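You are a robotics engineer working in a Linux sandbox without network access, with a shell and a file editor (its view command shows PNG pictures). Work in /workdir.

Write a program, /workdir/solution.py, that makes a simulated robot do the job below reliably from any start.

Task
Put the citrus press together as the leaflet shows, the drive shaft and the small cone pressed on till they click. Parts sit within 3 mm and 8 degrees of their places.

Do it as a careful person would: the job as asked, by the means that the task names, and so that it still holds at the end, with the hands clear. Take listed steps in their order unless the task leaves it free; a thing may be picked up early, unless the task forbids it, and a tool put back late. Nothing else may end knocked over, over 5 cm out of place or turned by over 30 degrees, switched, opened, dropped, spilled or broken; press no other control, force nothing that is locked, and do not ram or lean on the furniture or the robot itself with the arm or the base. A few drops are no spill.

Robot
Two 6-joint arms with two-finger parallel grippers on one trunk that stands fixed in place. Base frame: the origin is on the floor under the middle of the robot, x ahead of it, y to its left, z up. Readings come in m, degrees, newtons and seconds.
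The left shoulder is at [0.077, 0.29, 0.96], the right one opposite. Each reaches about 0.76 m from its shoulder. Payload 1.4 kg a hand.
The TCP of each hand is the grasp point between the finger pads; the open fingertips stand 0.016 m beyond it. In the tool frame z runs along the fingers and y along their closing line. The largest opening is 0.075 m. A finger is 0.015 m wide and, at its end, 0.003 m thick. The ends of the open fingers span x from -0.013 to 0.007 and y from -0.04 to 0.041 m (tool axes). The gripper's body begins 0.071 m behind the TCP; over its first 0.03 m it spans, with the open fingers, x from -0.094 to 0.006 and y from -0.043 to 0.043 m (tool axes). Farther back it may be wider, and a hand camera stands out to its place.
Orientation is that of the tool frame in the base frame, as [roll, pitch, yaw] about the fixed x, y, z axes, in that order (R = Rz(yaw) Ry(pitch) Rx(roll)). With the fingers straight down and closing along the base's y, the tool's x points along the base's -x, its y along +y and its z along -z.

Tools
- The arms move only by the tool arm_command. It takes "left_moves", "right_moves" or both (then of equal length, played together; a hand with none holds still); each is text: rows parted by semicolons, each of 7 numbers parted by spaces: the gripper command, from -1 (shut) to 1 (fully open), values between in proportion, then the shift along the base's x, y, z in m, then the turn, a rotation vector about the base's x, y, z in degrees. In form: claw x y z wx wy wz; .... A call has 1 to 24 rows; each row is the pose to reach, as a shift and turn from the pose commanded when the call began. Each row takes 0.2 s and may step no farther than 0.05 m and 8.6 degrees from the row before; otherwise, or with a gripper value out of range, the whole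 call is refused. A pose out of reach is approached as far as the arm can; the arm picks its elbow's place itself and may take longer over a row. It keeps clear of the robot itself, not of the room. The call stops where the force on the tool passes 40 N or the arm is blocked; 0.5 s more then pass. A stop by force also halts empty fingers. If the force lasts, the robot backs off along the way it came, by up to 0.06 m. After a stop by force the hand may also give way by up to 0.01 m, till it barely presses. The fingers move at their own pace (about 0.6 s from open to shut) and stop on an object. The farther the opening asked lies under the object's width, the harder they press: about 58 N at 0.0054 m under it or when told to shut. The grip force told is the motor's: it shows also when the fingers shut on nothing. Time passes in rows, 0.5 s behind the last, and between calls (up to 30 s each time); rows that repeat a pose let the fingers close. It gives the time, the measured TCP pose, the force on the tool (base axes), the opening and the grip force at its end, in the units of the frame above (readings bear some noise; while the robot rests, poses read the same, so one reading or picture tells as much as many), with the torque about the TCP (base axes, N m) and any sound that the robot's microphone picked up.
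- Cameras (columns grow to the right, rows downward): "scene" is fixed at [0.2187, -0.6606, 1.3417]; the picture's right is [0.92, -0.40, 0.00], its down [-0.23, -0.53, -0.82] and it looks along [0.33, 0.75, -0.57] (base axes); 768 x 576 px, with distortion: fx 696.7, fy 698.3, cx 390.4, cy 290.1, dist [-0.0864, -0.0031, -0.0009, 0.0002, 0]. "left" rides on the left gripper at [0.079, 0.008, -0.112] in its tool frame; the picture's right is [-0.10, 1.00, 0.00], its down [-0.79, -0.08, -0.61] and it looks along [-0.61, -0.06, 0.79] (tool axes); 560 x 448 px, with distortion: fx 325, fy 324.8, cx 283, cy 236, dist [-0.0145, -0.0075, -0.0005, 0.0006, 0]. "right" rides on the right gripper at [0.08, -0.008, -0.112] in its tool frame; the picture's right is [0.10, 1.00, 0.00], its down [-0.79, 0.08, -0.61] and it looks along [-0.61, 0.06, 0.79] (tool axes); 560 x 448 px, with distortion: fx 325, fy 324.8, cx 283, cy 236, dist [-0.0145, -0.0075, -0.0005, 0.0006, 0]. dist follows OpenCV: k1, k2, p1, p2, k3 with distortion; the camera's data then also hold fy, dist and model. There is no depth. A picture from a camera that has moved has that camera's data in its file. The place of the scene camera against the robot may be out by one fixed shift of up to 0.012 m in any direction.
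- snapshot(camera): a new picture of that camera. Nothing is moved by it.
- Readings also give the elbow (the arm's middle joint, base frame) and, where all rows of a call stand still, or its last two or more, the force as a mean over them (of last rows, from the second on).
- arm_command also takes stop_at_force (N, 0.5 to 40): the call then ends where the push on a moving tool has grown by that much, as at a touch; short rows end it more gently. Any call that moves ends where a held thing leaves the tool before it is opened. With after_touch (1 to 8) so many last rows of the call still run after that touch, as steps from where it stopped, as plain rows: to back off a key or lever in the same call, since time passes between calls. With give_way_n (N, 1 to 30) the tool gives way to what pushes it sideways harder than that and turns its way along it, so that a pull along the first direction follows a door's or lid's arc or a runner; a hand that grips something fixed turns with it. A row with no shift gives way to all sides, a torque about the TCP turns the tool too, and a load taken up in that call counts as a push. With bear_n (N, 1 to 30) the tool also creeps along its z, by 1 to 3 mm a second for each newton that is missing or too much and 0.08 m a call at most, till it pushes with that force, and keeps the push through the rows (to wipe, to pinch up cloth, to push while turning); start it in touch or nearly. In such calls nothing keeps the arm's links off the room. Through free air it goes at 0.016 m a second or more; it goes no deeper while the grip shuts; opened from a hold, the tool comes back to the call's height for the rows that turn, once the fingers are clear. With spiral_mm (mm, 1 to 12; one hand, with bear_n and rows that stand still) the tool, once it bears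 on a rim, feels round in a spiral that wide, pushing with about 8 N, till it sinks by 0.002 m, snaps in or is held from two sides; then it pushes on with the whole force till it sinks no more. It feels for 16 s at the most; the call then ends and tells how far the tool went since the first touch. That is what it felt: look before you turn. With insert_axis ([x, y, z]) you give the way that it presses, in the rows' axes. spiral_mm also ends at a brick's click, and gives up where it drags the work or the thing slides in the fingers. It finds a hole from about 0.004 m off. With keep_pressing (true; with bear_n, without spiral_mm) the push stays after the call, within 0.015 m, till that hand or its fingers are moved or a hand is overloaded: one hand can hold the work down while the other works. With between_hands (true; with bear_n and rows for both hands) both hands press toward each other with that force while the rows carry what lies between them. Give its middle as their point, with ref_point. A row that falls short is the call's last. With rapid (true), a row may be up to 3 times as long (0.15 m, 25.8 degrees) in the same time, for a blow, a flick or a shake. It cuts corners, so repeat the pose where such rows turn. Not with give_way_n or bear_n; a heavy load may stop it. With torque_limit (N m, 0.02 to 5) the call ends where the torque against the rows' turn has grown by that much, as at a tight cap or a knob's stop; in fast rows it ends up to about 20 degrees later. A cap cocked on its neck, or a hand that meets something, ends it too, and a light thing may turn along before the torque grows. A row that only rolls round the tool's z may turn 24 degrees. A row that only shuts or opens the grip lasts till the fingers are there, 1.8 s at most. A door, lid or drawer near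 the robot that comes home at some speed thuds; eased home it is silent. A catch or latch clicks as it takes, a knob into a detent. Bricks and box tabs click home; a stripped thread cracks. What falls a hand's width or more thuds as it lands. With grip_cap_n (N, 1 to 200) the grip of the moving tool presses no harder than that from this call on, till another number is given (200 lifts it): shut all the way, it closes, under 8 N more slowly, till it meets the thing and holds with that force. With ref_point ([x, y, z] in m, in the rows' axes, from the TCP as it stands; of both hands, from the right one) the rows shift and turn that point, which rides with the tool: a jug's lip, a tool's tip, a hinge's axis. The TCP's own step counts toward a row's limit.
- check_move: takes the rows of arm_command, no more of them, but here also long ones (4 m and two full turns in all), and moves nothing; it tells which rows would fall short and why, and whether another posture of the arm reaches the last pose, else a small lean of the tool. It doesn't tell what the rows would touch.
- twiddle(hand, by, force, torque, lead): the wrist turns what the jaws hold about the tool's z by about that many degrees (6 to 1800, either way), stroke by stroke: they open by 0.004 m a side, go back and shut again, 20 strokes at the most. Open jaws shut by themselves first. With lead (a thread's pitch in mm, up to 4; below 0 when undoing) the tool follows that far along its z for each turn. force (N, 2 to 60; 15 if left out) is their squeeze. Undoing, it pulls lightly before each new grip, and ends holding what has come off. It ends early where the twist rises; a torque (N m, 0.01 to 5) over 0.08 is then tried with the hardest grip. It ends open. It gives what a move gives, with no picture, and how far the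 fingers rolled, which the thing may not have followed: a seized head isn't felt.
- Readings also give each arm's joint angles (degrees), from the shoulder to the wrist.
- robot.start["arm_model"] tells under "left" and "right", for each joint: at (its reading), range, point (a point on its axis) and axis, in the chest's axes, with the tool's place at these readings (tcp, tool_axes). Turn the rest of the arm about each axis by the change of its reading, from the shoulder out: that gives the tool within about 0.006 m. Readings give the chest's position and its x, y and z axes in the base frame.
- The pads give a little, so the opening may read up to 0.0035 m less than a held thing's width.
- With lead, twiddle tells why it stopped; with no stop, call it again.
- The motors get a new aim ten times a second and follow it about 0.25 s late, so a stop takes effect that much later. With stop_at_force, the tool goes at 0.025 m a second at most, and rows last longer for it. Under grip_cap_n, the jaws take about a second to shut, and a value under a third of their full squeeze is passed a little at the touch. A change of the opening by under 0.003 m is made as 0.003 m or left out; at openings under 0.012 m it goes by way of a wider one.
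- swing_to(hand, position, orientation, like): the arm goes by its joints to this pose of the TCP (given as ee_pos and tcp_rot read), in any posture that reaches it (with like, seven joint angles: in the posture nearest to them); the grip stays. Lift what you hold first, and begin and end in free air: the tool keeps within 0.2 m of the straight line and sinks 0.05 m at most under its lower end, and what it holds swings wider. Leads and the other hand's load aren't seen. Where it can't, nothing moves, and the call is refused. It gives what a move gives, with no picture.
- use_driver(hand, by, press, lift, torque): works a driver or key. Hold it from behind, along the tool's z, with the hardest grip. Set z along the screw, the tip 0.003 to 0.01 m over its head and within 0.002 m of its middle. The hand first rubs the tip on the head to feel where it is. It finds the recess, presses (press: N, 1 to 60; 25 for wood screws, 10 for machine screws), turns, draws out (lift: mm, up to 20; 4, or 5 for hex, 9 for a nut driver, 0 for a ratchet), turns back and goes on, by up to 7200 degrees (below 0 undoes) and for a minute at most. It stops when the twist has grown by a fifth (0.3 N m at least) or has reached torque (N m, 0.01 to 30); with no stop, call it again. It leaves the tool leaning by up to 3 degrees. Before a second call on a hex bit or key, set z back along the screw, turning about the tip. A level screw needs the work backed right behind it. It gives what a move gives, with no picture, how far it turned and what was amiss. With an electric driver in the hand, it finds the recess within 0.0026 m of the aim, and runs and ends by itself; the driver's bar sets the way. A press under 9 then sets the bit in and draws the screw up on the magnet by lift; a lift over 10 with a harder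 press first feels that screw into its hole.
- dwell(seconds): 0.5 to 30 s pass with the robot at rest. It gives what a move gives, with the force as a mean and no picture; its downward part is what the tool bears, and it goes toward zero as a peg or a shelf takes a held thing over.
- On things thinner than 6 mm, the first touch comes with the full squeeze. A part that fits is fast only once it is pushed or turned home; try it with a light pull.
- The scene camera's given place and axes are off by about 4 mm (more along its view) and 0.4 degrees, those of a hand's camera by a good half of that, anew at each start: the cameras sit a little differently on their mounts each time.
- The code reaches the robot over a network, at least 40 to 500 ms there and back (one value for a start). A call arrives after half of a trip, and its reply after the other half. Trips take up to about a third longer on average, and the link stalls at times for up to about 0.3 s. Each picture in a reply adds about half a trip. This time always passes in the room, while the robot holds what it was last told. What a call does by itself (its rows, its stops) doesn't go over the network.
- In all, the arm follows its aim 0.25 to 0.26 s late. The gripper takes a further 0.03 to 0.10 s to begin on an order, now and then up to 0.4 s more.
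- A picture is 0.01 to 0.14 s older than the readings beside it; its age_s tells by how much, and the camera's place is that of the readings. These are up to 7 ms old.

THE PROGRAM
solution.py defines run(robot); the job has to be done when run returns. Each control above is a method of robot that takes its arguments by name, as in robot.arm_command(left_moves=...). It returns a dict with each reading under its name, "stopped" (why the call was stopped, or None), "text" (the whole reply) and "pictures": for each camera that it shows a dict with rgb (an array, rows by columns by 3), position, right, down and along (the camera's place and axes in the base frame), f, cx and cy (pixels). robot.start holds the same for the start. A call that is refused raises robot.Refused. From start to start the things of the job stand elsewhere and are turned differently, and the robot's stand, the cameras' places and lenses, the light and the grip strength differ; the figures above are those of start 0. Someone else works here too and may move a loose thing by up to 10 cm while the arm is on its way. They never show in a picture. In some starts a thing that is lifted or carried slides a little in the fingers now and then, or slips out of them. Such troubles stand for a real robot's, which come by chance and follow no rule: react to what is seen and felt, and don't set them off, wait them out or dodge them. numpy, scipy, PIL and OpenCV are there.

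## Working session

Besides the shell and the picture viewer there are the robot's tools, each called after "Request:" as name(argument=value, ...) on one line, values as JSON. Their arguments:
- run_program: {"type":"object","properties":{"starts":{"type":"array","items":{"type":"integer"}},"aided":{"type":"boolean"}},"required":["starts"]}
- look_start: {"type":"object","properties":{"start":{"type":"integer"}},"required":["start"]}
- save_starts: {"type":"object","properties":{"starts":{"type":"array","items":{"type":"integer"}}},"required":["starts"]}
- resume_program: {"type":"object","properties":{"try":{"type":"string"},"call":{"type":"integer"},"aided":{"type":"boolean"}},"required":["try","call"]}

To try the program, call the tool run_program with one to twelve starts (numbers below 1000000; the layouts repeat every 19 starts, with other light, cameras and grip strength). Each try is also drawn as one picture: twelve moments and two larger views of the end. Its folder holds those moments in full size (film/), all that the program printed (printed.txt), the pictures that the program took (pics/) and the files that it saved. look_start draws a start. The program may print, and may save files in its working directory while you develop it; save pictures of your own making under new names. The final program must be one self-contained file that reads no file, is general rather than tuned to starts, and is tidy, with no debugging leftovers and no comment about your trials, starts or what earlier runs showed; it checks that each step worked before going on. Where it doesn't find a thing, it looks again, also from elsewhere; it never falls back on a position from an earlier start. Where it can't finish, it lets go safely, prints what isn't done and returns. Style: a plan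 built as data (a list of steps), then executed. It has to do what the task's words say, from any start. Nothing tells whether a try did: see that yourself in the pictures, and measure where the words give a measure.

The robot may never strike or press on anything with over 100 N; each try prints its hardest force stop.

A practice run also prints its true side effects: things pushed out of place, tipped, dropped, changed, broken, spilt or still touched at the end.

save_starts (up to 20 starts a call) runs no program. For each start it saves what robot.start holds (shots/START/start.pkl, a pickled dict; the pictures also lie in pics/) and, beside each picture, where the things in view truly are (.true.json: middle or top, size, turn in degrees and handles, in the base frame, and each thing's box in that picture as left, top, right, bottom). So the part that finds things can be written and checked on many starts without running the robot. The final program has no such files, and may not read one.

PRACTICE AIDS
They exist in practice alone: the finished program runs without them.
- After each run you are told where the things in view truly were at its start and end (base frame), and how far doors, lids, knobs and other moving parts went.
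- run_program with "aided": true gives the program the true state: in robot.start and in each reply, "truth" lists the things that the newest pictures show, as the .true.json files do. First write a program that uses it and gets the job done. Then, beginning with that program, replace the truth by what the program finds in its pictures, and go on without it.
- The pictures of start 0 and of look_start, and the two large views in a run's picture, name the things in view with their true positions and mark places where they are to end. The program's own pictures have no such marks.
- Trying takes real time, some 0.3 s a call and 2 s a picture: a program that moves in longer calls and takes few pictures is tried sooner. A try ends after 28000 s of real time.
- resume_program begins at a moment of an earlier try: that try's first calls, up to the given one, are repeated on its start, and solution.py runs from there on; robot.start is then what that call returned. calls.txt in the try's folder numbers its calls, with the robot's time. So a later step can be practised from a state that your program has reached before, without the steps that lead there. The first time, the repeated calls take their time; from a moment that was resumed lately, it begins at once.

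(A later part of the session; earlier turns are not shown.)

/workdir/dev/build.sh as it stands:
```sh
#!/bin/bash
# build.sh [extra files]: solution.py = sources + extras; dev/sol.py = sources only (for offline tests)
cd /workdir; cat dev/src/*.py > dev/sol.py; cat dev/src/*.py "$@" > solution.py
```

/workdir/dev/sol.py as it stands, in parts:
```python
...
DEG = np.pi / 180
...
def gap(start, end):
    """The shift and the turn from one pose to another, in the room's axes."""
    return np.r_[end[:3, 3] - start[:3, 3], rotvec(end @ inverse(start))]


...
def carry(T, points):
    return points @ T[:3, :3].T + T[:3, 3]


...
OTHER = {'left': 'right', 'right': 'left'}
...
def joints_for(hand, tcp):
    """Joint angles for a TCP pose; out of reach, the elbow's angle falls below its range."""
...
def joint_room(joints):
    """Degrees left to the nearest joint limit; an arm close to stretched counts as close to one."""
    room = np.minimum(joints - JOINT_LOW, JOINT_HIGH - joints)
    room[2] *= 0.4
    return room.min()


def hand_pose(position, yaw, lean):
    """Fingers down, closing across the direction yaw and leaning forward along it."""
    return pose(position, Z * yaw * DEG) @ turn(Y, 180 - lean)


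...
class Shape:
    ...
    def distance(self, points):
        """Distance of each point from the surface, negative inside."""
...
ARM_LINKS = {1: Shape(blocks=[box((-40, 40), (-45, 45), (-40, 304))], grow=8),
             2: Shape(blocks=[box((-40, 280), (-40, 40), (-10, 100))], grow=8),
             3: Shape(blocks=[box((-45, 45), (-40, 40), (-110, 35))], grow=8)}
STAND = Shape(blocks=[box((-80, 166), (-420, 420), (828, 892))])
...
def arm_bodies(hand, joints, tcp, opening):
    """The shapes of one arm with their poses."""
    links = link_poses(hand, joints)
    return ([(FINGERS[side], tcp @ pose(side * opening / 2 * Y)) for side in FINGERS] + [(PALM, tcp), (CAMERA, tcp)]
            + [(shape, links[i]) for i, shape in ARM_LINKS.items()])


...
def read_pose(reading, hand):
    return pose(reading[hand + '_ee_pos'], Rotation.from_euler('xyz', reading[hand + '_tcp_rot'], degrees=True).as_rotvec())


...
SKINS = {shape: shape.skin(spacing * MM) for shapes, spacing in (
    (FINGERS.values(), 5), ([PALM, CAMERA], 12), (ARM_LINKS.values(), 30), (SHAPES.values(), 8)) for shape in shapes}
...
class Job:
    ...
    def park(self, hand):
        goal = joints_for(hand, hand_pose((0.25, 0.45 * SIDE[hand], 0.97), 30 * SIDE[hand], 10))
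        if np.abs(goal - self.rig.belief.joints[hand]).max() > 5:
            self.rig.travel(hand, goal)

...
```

```bash
cd /workdir; cat > dev/x5.py <<'E'
def _run(robot):
    robot = robot.r
    for hand, y, yaw, lean, z in [('right', .05, -40, -34, .757), ('right', .05, 0, -34, .757), ('left', .05, -30, -34, .757), ('right', -.185, 75, -27, .757), ('right', -.185, 0, -27, .757), ('right', -.1, 0, 0, .757), ('right', -.1, 90, 0, .757), ('right', -.1, 90, 0, .80), ('left', -.1, -150, 43, .757), ('right', 0, 0, 0, .85), ('right', 0, 90, 0, .85), ('right', 0, 0, 22, .8)]:
        C = read_pose(robot.start, hand); xs = np.r_[.35, np.arange(.30, .10, -.01)]
        poses = [hand_pose((.35, y, .95), yaw, lean)] + [hand_pose((x, y, z), yaw, lean) for x in xs]
        moves = '; '.join(' '.join(f'{v:.5f}' for v in np.r_[0, gap(C, T) / (1, 1, 1, DEG, DEG, DEG)]) for T in poses)
        try: out = robot.check_move(**{hand + '_moves': moves})['text']
        except robot.Refused as e: out = 'refused %s' % e
        print('\n==', hand, y, yaw, lean, z, '\n', out)
        row = []
        for i, T in enumerate(poses):
            q = joints_for(hand, T)
            d = min(STAND.distance(carry(F, SKINS[s])).min() for s, F in arm_bodies(hand, q, T, .0375) if s is not ARM_LINKS[1])
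            row.append('%d:x%.0f d%.0f r%.0f' % (i + 1, T[0, 3] * 1000, d * 1000, joint_room(q)))
        print(' | '.join(row))
E
dev/build.sh dev/hook.py dev/x5.py; python -c "import solution"
```

```text
(no output)
```

Request:
run_program(starts=[8])

```text
start 8: the program ran to its end; ended at 3 s after 12 calls; force stops 0; side effects: none; picture: runs/012_start8/film.png
truly, at the start (base frame, m): citrus press base middle [0.371, -0.076, 0.772], turned 92.0 degrees; seal ring middle [0.179, 0.053, 0.745], turned -178.0 degrees; juice jug middle [0.479, 0.08, 0.766], turned 50.0 degrees; pulp strainer middle [0.474, -0.223, 0.752], turned -86.0 degrees; pulp wiper middle [0.311, 0.076, 0.753], turned 68.0 degrees; large cone middle [0.223, -0.098, 0.765], turned 163.0 degrees; dust cover middle [0.33, -0.212, 0.787], turned -83.0 degrees; drive shaft middle [0.217, 0.122, 0.79], turned -84.0 degrees; small cone middle [0.224, -0.219, 0.759], turned 88.0 degrees; shaft holder middle [0.217, 0.122, 0.751], turned -84.0 degrees; clear dome middle [0.435, 0.255, 0.782], turned -90.0 degrees; green jar lid middle [0.265, 0.33, 0.746], turned -90.0 degrees; leaflet middle [0.619, -0.065, 0.885], turned -90.0 degrees
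truly, at the end (base frame, m): citrus press base middle [0.371, -0.076, 0.772], turned 92.0 degrees; seal ring middle [0.179, 0.053, 0.745], turned -178.0 degrees; juice jug middle [0.479, 0.08, 0.766], turned 50.0 degrees; pulp strainer middle [0.474, -0.223, 0.752], turned -86.0 degrees; pulp wiper middle [0.311, 0.076, 0.753], turned 68.0 degrees; large cone middle [0.223, -0.098, 0.765], turned 163.0 degrees; dust cover middle [0.33, -0.212, 0.787], turned -83.0 degrees; drive shaft middle [0.217, 0.122, 0.79], turned -84.0 degrees; small cone middle [0.224, -0.219, 0.759], turned 88.0 degrees; shaft holder middle [0.217, 0.122, 0.751], turned -84.0 degrees; clear dome middle [0.435, 0.255, 0.782], turned -90.0 degrees; green jar lid middle [0.265, 0.33, 0.746], turned -90.0 degrees; leaflet middle [0.619, -0.065, 0.885], turned -90.0 degrees
w 1: joint 4 at its end (1 is at the shoulder); short by 0.035 m and 28.0 degrees; no clear posture reaches the last pose from here)
1:x350 d145 r-25 | 2:x350 d111 r7 | 3:x300 d86 r13 | 4:x290 d76 r15 | 5:x280 d66 r16 | 6:x270 d56 r17 | 7:x260 d46 r19 | 8:x250 d36 r20 | 9:x240 d26 r21 | 10:x230 d16 r23 | 11:x220 d6 r24 | 12:x210 d-4 r26 | 13:x200 d-14 r28 | 14:x190 d-24 r29 | 15:x180 d-31 r31 | 16:x170 d-31 r30 | 17:x160 d-32 r29 | 18:x150 d-32 r29 | 19:x140 d-32 r28 | 20:x130 d-32 r27 | 21:x120 d-32 r27 | 22:x110 d-32 r26

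== right 0 0 0 0.85 
 right hand would fall short: row 1, 2, 3, 4, 5, 6, 7, 8, 9, 10, 11, 12, 13, 14, 15, 16, 17, 18, 19, 20, 21, 22 (row 1: the arm would meet the other arm; short by 0.065 m and 0.0 degrees; no clear posture reaches the last pose from here)
1:x350 d167 r3 | 2:x350 d80 r23 | 3:x300 d67 r28 | 4:x290 d67 r29 | 5:x280 d67 r30 | 6:x270 d67 r31 | 7:x260 d67 r32 | 8:x250 d67 r31 | 9:x240 d66 r30 | 10:x230 d56 r29 | 11:x220 d46 r29 | 12:x210 d36 r28 | 13:x200 d26 r27 | 14:x190 d17 r27 | 15:x180 d7 r26 | 16:x170 d-3 r26 | 17:x160 d-13 r25 | 18:x150 d-23 r25 | 19:x140 d-31 r24 | 20:x130 d-31 r24 | 21:x120 d-31 r24 | 22:x110 d-31 r23

== right 0 90 0 0.85 
 right hand would fall short: row 1, 2, 3, 4, 5, 6, 7, 8, 9, 10, 11, 12, 13, 14, 15, 16, 17, 18, 19, 20, 21, 22 (row 1: the arm would meet the other arm; short by 0.101 m and 37.0 degrees; no clear posture reaches the last pose from here)
1:x350 d132 r3 | 2:x350 d132 r23 | 3:x300 d82 r28 | 4:x290 d72 r28 | 5:x280 d62 r29 | 6:x270 d52 r30 | 7:x260 d42 r31 | 8:x250 d32 r31 | 9:x240 d22 r32 | 10:x230 d19 r31 | 11:x220 d11 r31 | 12:x210 d5 r30 | 13:x200 d-3 r30 | 14:x190 d-10 r29 | 15:x180 d-17 r29 | 16:x170 d-25 r29 | 17:x160 d-31 r28 | 18:x150 d-31 r28 | 19:x140 d-31 r28 | 20:x130 d-31 r27 | 21:x120 d-31 r27 | 22:x110 d-31 r27

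== right 0 0 22 0.8 
 right hand would fall short: row 1, 2, 3, 4, 5, 6, 7, 8, 9, 10, 11, 12, 13, 14, 15, 16, 17, 18, 19, 20, 21, 22 (row 1: the arm would meet the other arm; short by 0.082 m and 8.0 degrees; no clear posture reaches the last pose from here)
1:x350 d120 r26 | 2:x350 d35 r29 | 3:x300 d-8 r26 | 4:x290 d-18 r25 | 5:x280 d-24 r25 | 6:x270 d-30 r24 | 7:x260 d-30 r24 | 8:x250 d-30 r23 | 9:x240 d-30 r23 | 10:x230 d-30 r22 | 11:x220 d-30 r22 | 12:x210 d-30 r22 | 13:x200 d-30 r21 | 14:x190 d-30 r21 | 15:x180 d-30 r21 | 16:x170 d-30 r21 | 17:x160 d-31 r20 | 18:x150 d-31 r20 | 19:x140 d-32 r20 | 20:x130 d-32 r20 | 21:x120 d-32 r20 | 22:x110 d-32 r20
```

```bash
cd /workdir; cat > dev/x5.py <<'E'
def _run(robot):
    robot = robot.r; job = Job(robot); rig = job.rig
    cases = [('right', .05, -40, -34, .757), ('right', .05, 0, -34, .757), ('right', -.185, 75, -27, .757), ('right', -.185, 0, -27, .757), ('right', -.1, 0, 0, .757), ('right', -.1, 90, 0, .757), ('right', -.1, 90, 0, .80), ('right', 0, 0, 0, .85), ('right', 0, 90, 0, .85), ('right', 0, 0, 22, .8), ('left', .05, -30, -34, .757), ('left', -.1, -150, 43, .757)]
    for hand, y, yaw, lean, z in cases:
        job.park(OTHER[hand])
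        C = rig.command[hand]; xs = np.r_[.33, np.arange(.30, .10, -.01)]
        poses = [hand_pose((.33, y, max(z, .8)), yaw, lean)] + [hand_pose((x, y, z), yaw, lean) for x in xs]
        moves = '; '.join(' '.join(f'{v:.5f}' for v in np.r_[0, gap(C, T) / (1, 1, 1, DEG, DEG, DEG)]) for T in poses)
        try: out = robot.check_move(**{hand + '_moves': moves})['text']
        except robot.Refused as e: out = 'refused %s' % e
        print('==', hand, y, yaw, lean, z, out)
        row = []
        for i, T in enumerate(poses):
            q = joints_for(hand, T)
            d = min(STAND.distance(carry(F, SKINS[s])).min() for s, F in arm_bodies(hand, q, T, .0375) if s is not ARM_LINKS[1])
            if -28 < d * 1000 < 35: row.append('%d:x%.0f d%.0f r%.0f' % (i + 1, T[0, 3] * 1000, d * 1000, joint_room(q)))
        print('   ', ' | '.join(row))
E
dev/build.sh dev/hook.py dev/x5.py; python -c "import solution"; head -3 runs/012_start8/calls.txt
```

```text
1 0.2 s check_move
2 0.5 s check_move
3 0.7 s check_move
```

Request:
resume_program(try="012_start8", call=0)

```text
refused: call: 1 to 12 in that try
```

Request:
resume_program(try="012_start8", call=1)

```text
start 8: the program ran to its end; ended at 0 s after 0 calls; force stops 0; side effects: none; picture: runs/013_start8/film.png
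truly, at the start (base frame, m): citrus press base middle [0.371, -0.076, 0.772], turned 92.0 degrees; seal ring middle [0.179, 0.053, 0.745], turned -178.0 degrees; juice jug middle [0.479, 0.08, 0.766], turned 50.0 degrees; pulp strainer middle [0.474, -0.223, 0.752], turned -86.0 degrees; pulp wiper middle [0.311, 0.076, 0.753], turned 68.0 degrees; large cone middle [0.223, -0.098, 0.765], turned 163.0 degrees; dust cover middle [0.33, -0.212, 0.787], turned -83.0 degrees; drive shaft middle [0.217, 0.122, 0.79], turned -84.0 degrees; small cone middle [0.224, -0.219, 0.759], turned 88.0 degrees; shaft holder middle [0.217, 0.122, 0.751], turned -84.0 degrees; clear dome middle [0.435, 0.255, 0.782], turned -90.0 degrees; green jar lid middle [0.265, 0.33, 0.746], turned -90.0 degrees; leaflet middle [0.619, -0.065, 0.885], turned -90.0 degrees
truly, at the end (base frame, m): citrus press base middle [0.371, -0.076, 0.772], turned 92.0 degrees; seal ring middle [0.179, 0.053, 0.745], turned -178.0 degrees; juice jug middle [0.479, 0.08, 0.766], turned 50.0 degrees; pulp strainer middle [0.474, -0.223, 0.752], turned -86.0 degrees; pulp wiper middle [0.311, 0.076, 0.753], turned 68.0 degrees; large cone middle [0.223, -0.098, 0.765], turned 163.0 degrees; dust cover middle [0.33, -0.212, 0.787], turned -83.0 degrees; drive shaft middle [0.217, 0.122, 0.79], turned -84.0 degrees; small cone middle [0.224, -0.219, 0.759], turned 88.0 degrees; shaft holder middle [0.217, 0.122, 0.751], turned -84.0 degrees; clear dome middle [0.435, 0.255, 0.782], turned -90.0 degrees; green jar lid middle [0.265, 0.33, 0.746], turned -90.0 degrees; leaflet middle [0.619, -0.065, 0.885], turned -90.0 degrees
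Traceback (most recent call last):
  File "solution.py", line 1778, in run
    try: _run(Proxy(robot))
         ~~~~^^^^^^^^^^^^^^
  File "solution.py", line 1785, in _run
    job.park(OTHER[hand])
    ~~~~~~~~^^^^^^^^^^^^^
  File "solution.py", line 1322, in park
    if np.abs(goal - self.rig.belief.joints[hand]).max() > 5:
                     ~~~~~~~~~~~~~~~~~~~~~~^^^^^^
KeyError: 'left'
```

```bash
cd /workdir; sed -i "s#    robot = robot.r; job = Job(robot); rig = job.rig#    robot.start = _pk.load(open('/workdir/shots/8/start.pkl', 'rb')); job = Job(robot); rig = job.rig; robot = robot.r#" dev/x5.py; dev/build.sh dev/hook.py dev/x5.py; python -c "import solution"
```

```text
(no output)
```

Request:
resume_program(try="012_start8", call=1)

```text
start 8: the program ran to its end; ended at 10 s after 14 calls; force stops 0; side effects: none; picture: runs/014_start8/film.png
truly, at the start (base frame, m): citrus press base middle [0.371, -0.076, 0.772], turned 92.0 degrees; seal ring middle [0.179, 0.053, 0.745], turned -178.0 degrees; juice jug middle [0.479, 0.08, 0.766], turned 50.0 degrees; pulp strainer middle [0.474, -0.223, 0.752], turned -86.0 degrees; pulp wiper middle [0.311, 0.076, 0.753], turned 68.0 degrees; large cone middle [0.223, -0.098, 0.765], turned 163.0 degrees; dust cover middle [0.33, -0.212, 0.787], turned -83.0 degrees; drive shaft middle [0.217, 0.122, 0.79], turned -84.0 degrees; small cone middle [0.224, -0.219, 0.759], turned 88.0 degrees; shaft holder middle [0.217, 0.122, 0.751], turned -84.0 degrees; clear dome middle [0.435, 0.255, 0.782], turned -90.0 degrees; green jar lid middle [0.265, 0.33, 0.746], turned -90.0 degrees; leaflet middle [0.619, -0.065, 0.885], turned -90.0 degrees
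truly, at the end (base frame, m): citrus press base middle [0.371, -0.076, 0.772], turned 92.0 degrees; seal ring middle [0.179, 0.053, 0.745], turned -178.0 degrees; juice jug middle [0.479, 0.08, 0.766], turned 50.0 degrees; pulp strainer middle [0.474, -0.223, 0.752], turned -86.0 degrees; pulp wiper middle [0.311, 0.076, 0.753], turned 68.0 degrees; large cone middle [0.223, -0.098, 0.765], turned 163.0 degrees; dust cover middle [0.33, -0.212, 0.787], turned -83.0 degrees; drive shaft middle [0.217, 0.122, 0.79], turned -84.0 degrees; small cone middle [0.224, -0.219, 0.759], turned 88.0 degrees; green jar lid middle [0.265, 0.33, 0.746], turned -90.0 degrees; yoghurt maker middle [0.43, 0.475, 0.766], turned -90.0 degrees; clear dome middle [0.435, 0.255, 0.782], turned -90.0 degrees; leaflet middle [0.619, 0.475, 0.885], turned -90.0 degrees; shaft holder middle [0.217, 0.122, 0.751], turned -84.0 degrees
= right -0.1 90 0 0.757 right hand would fall short: row 11, 12, 13, 14, 15, 16, 17, 18, 19, 20, 21, 22 (row 11: the arm would meet the robot's body; short by 0.008 m and 0.0 degrees; no clear posture reaches the last pose from here)
    8:x250 d32 r20 | 9:x240 d22 r19 | 10:x230 d12 r19 | 11:x220 d2 r18 | 12:x210 d-8 r18 | 13:x200 d-18 r17
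== right -0.1 90 0 0.8 right hand would fall short: row 11, 12, 13, 14, 15, 16, 17, 18, 19, 20, 21, 22 (row 11: the arm would meet the robot's body; short by 0.008 m and 0.0 degrees; no clear posture reaches the last pose from here)
    8:x250 d32 r21 | 9:x240 d22 r20 | 10:x230 d12 r20 | 11:x220 d2 r19 | 12:x210 d-8 r19 | 13:x200 d-18 r18
== right 0 0 0 0.85 right hand would fall short: row 17, 18, 19, 20, 21, 22 (row 17: the arm would meet the robot's body; short by 0.011 m and 0.0 degrees; no clear posture reaches the last pose from here)
    13:x200 d26 r27 | 14:x190 d17 r27 | 15:x180 d7 r26 | 16:x170 d-3 r26 | 17:x160 d-13 r25 | 18:x150 d-23 r25
== right 0 90 0 0.85 right hand would fall short: row 13, 14, 15, 16, 17, 18, 19, 20, 21, 22 (row 13: the arm would meet the robot's body; short by 0.008 m and 0.0 degrees; no clear posture reaches the last pose from here)
    8:x250 d32 r31 | 9:x240 d22 r32 | 10:x230 d19 r31 | 11:x220 d11 r31 | 12:x210 d5 r30 | 13:x200 d-3 r30 | 14:x190 d-10 r29 | 15:x180 d-17 r29 | 16:x170 d-25 r29
== right 0 0 22 0.8 right hand would fall short: row 14, 15, 16, 17, 18, 19, 20, 21, 22 (row 14: the arm would meet the robot's body; short by 0.004 m and 0.0 degrees; no clear posture reaches the last pose from here)
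    1:x330 d15 r28 | 2:x330 d15 r28 | 3:x300 d-8 r26 | 4:x290 d-18 r25 | 5:x280 d-24 r25
== left 0.05 -30 -34 0.757 left hand would fall short: row 1, 2, 16, 17, 18, 19, 20, 21, 22 (row 1: joint 4 at its end (1 is at the shoulder); short by 0.041 m and 7.0 degrees; no clear posture reaches the last pose from here)
    10:x230 d34 r14 | 11:x220 d24 r16 | 12:x210 d14 r18 | 13:x200 d13 r19 | 14:x190 d6 r21 | 15:x180 d2 r22 | 16:x170 d-3 r23 | 17:x160 d-4 r25 | 18:x150 d-5 r26 | 19:x140 d-9 r28 | 20:x130 d-16 r29 | 21:x120 d-16 r30 | 22:x110 d-16 r29
== left -0.1 -150 43 0.757 left hand would fall short: row 12, 13, 14, 15, 16, 17, 18, 19, 20, 21, 22 (row 12: the arm would meet the robot's body; short by 0.011 m and 0.0 degrees; no clear posture reaches the last pose from here)
    9:x240 d26 r21 | 10:x230 d16 r23 | 11:x220 d6 r24 | 12:x210 d-4 r26 | 13:x200 d-14 r28 | 14:x190 d-24 r29
```

```bash
cd /workdir; cat runs/014_start8/printed.txt
```

```text
== right 0.05 -40 -34 0.757 right hand would fall short: row 15, 16, 17, 18, 19, 20, 21, 22 (row 15: the arm would meet the robot's body; short by 0.008 m and 0.0 degrees; no clear posture reaches the last pose from here)
    10:x230 d34 r28 | 11:x220 d24 r27 | 12:x210 d14 r26 | 13:x200 d12 r25 | 14:x190 d6 r25 | 15:x180 d1 r24 | 16:x170 d-4 r23 | 17:x160 d-6 r22 | 18:x150 d-12 r21 | 19:x140 d-16 r21 | 20:x130 d-16 r19 | 21:x120 d-16 r17 | 22:x110 d-18 r15
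== right 0.05 0 -34 0.757 right hand would fall short: row 1, 2, 3, 4, 19, 20, 21, 22 (row 1: joint 4 at its end (1 is at the shoulder); short by 0.072 m and 7.0 degrees; no clear posture reaches the last pose from here; it does with the tool turned by [0.0, 30.0, 0.0] degrees about the base axes)
    11:x220 d29 r18 | 12:x210 d19 r20 | 13:x200 d14 r22 | 14:x190 d9 r24 | 15:x180 d5 r25 | 16:x170 d-0 r26 | 17:x160 d-4 r27 | 18:x150 d-4 r28 | 19:x140 d-4 r29 | 20:x130 d-4 r30 | 21:x120 d-4 r30 | 22:x110 d-7 r31
== right -0.185 75 -27 0.757 right hand would fall short: row 12, 13, 14, 15, 16, 17, 18, 19, 20, 21, 22 (row 12: the arm would meet the robot's body; short by 0.01 m and 0.0 degrees; no clear posture reaches the last pose from here)
    9:x240 d29 r23 | 10:x230 d19 r22 | 11:x220 d10 r22 | 12:x210 d1 r21 | 13:x200 d-6 r20 | 14:x190 d-16 r20 | 15:x180 d-22 r19 | 16:x170 d-22 r19 | 17:x160 d-25 r18 | 18:x150 d-28 r18
== right -0.185 0 -27 0.757 right hand would fall short: row 18, 19, 20, 21, 22 (row 18: the arm would meet the robot's body; short by 0.004 m and 0.0 degrees; no clear posture reaches the last pose from here)
    9:x240 d31 r24 | 10:x230 d21 r23 | 11:x220 d11 r22 | 12:x210 d7 r21 | 13:x200 d4 r20 | 14:x190 d1 r19 | 15:x180 d-2 r18 | 16:x170 d-5 r17 | 17:x160 d-5 r16 | 18:x150 d-5 r15 | 19:x140 d-5 r14 | 20:x130 d-5 r13 | 21:x120 d-12 r12 | 22:x110 d-18 r12
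== right -0.1 0 0 0.757 right hand would fall short: row 17, 18, 19, 20, 21, 22 (row 17: the arm would meet the robot's body; short by 0.012 m and 0.0 degrees; no clear posture reaches the last pose from here)
    3:x300 d30 r24 | 4:x290 d20 r23 | 5:x280 d10 r22 | 6:x270 d-0 r22 | 7:x260 d-10 r21 | 8:x250 d-20 r20 | 9:x240 d-26 r19 | 10:x230 d-26 r18 | 11:x220 d-26 r18 | 12:x210 d-26 r17 | 13:x200 d-26 r16 | 14:x190 d-26 r15 | 15:x180 d-26 r15 | 16:x170 d-26 r14 | 17:x160 d-26 r14 | 18:x150 d-26 r13
== right -0.1 90 0 0.757 right hand would fall short: row 11, 12, 13, 14, 15, 16, 17, 18, 19, 20, 21, 22 (row 11: the arm would meet the robot's body; short by 0.008 m and 0.0 degrees; no clear posture reaches the last pose from here)
    8:x250 d32 r20 | 9:x240 d22 r19 | 10:x230 d12 r19 | 11:x220 d2 r18 | 12:x210 d-8 r18 | 13:x200 d-18 r17
== right -0.1 90 0 0.8 right hand would fall short: row 11, 12, 13, 14, 15, 16, 17, 18, 19, 20, 21, 22 (row 11: the arm would meet the robot's body; short by 0.008 m and 0.0 degrees; no clear posture reaches the last pose from here)
    8:x250 d32 r21 | 9:x240 d22 r20 | 10:x230 d12 r20 | 11:x220 d2 r19 | 12:x210 d-8 r19 | 13:x200 d-18 r18
== right 0 0 0 0.85 right hand would fall short: row 17, 18, 19, 20, 21, 22 (row 17: the arm would meet the robot's body; short by 0.011 m and 0.0 degrees; no clear posture reaches the last pose from here)
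    13:x200 d26 r27 | 14:x190 d17 r27 | 15:x180 d7 r26 | 16:x170 d-3 r26 | 17:x160 d-13 r25 | 18:x150 d-23 r25
== right 0 90 0 0.85 right hand would fall short: row 13, 14, 15, 16, 17, 18, 19, 20, 21, 22 (row 13: the arm would meet the robot's body; short by 0.008 m and 0.0 degrees; no clear posture reaches the last pose from here)
    8:x250 d32 r31 | 9:x240 d22 r32 | 10:x230 d19 r31 | 11:x220 d11 r31 | 12:x210 d5 r30 | 13:x200 d-3 r30 | 14:x190 d-10 r29 | 15:x180 d-17 r29 | 16:x170 d-25 r29
== right 0 0 22 0.8 right hand would fall short: row 14, 15, 16, 17, 18, 19, 20, 21, 22 (row 14: the arm would meet the robot's body; short by 0.004 m and 0.0 degrees; no clear posture reaches the last pose from here)
    1:x330 d15 r28 | 2:x330 d15 r28 | 3:x300 d-8 r26 | 4:x290 d-18 r25 | 5:x280 d-24 r25
== left 0.05 -30 -34 0.757 left hand would fall short: row 1, 2, 16, 17, 18, 19, 20, 21, 22 (row 1: joint 4 at its end (1 is at the shoulder); short by 0.041 m and 7.0 degrees; no clear posture reaches the last pose from here)
    10:x230 d34 r14 | 11:x220 d24 r16 | 12:x210 d14 r18 | 13:x200 d13 r19 | 14:x190 d6 r21 | 15:x180 d2 r22 | 16:x170 d-3 r23 | 17:x160 d-4 r25 | 18:x150 d-5 r26 | 19:x140 d-9 r28 | 20:x130 d-16 r29 | 21:x120 d-16 r30 | 22:x110 d-16 r29
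== left -0.1 -150 43 0.757 left hand would fall short: row 12, 13, 14, 15, 16, 17, 18, 19, 20, 21, 22 (row 12: the arm would meet the robot's body; short by 0.011 m and 0.0 degrees; no clear posture reaches the last pose from here)
    9:x240 d26 r21 | 10:x230 d16 r23 | 11:x220 d6 r24 | 12:x210 d-4 r26 | 13:x200 d-14 r28 | 14:x190 d-24 r29
```

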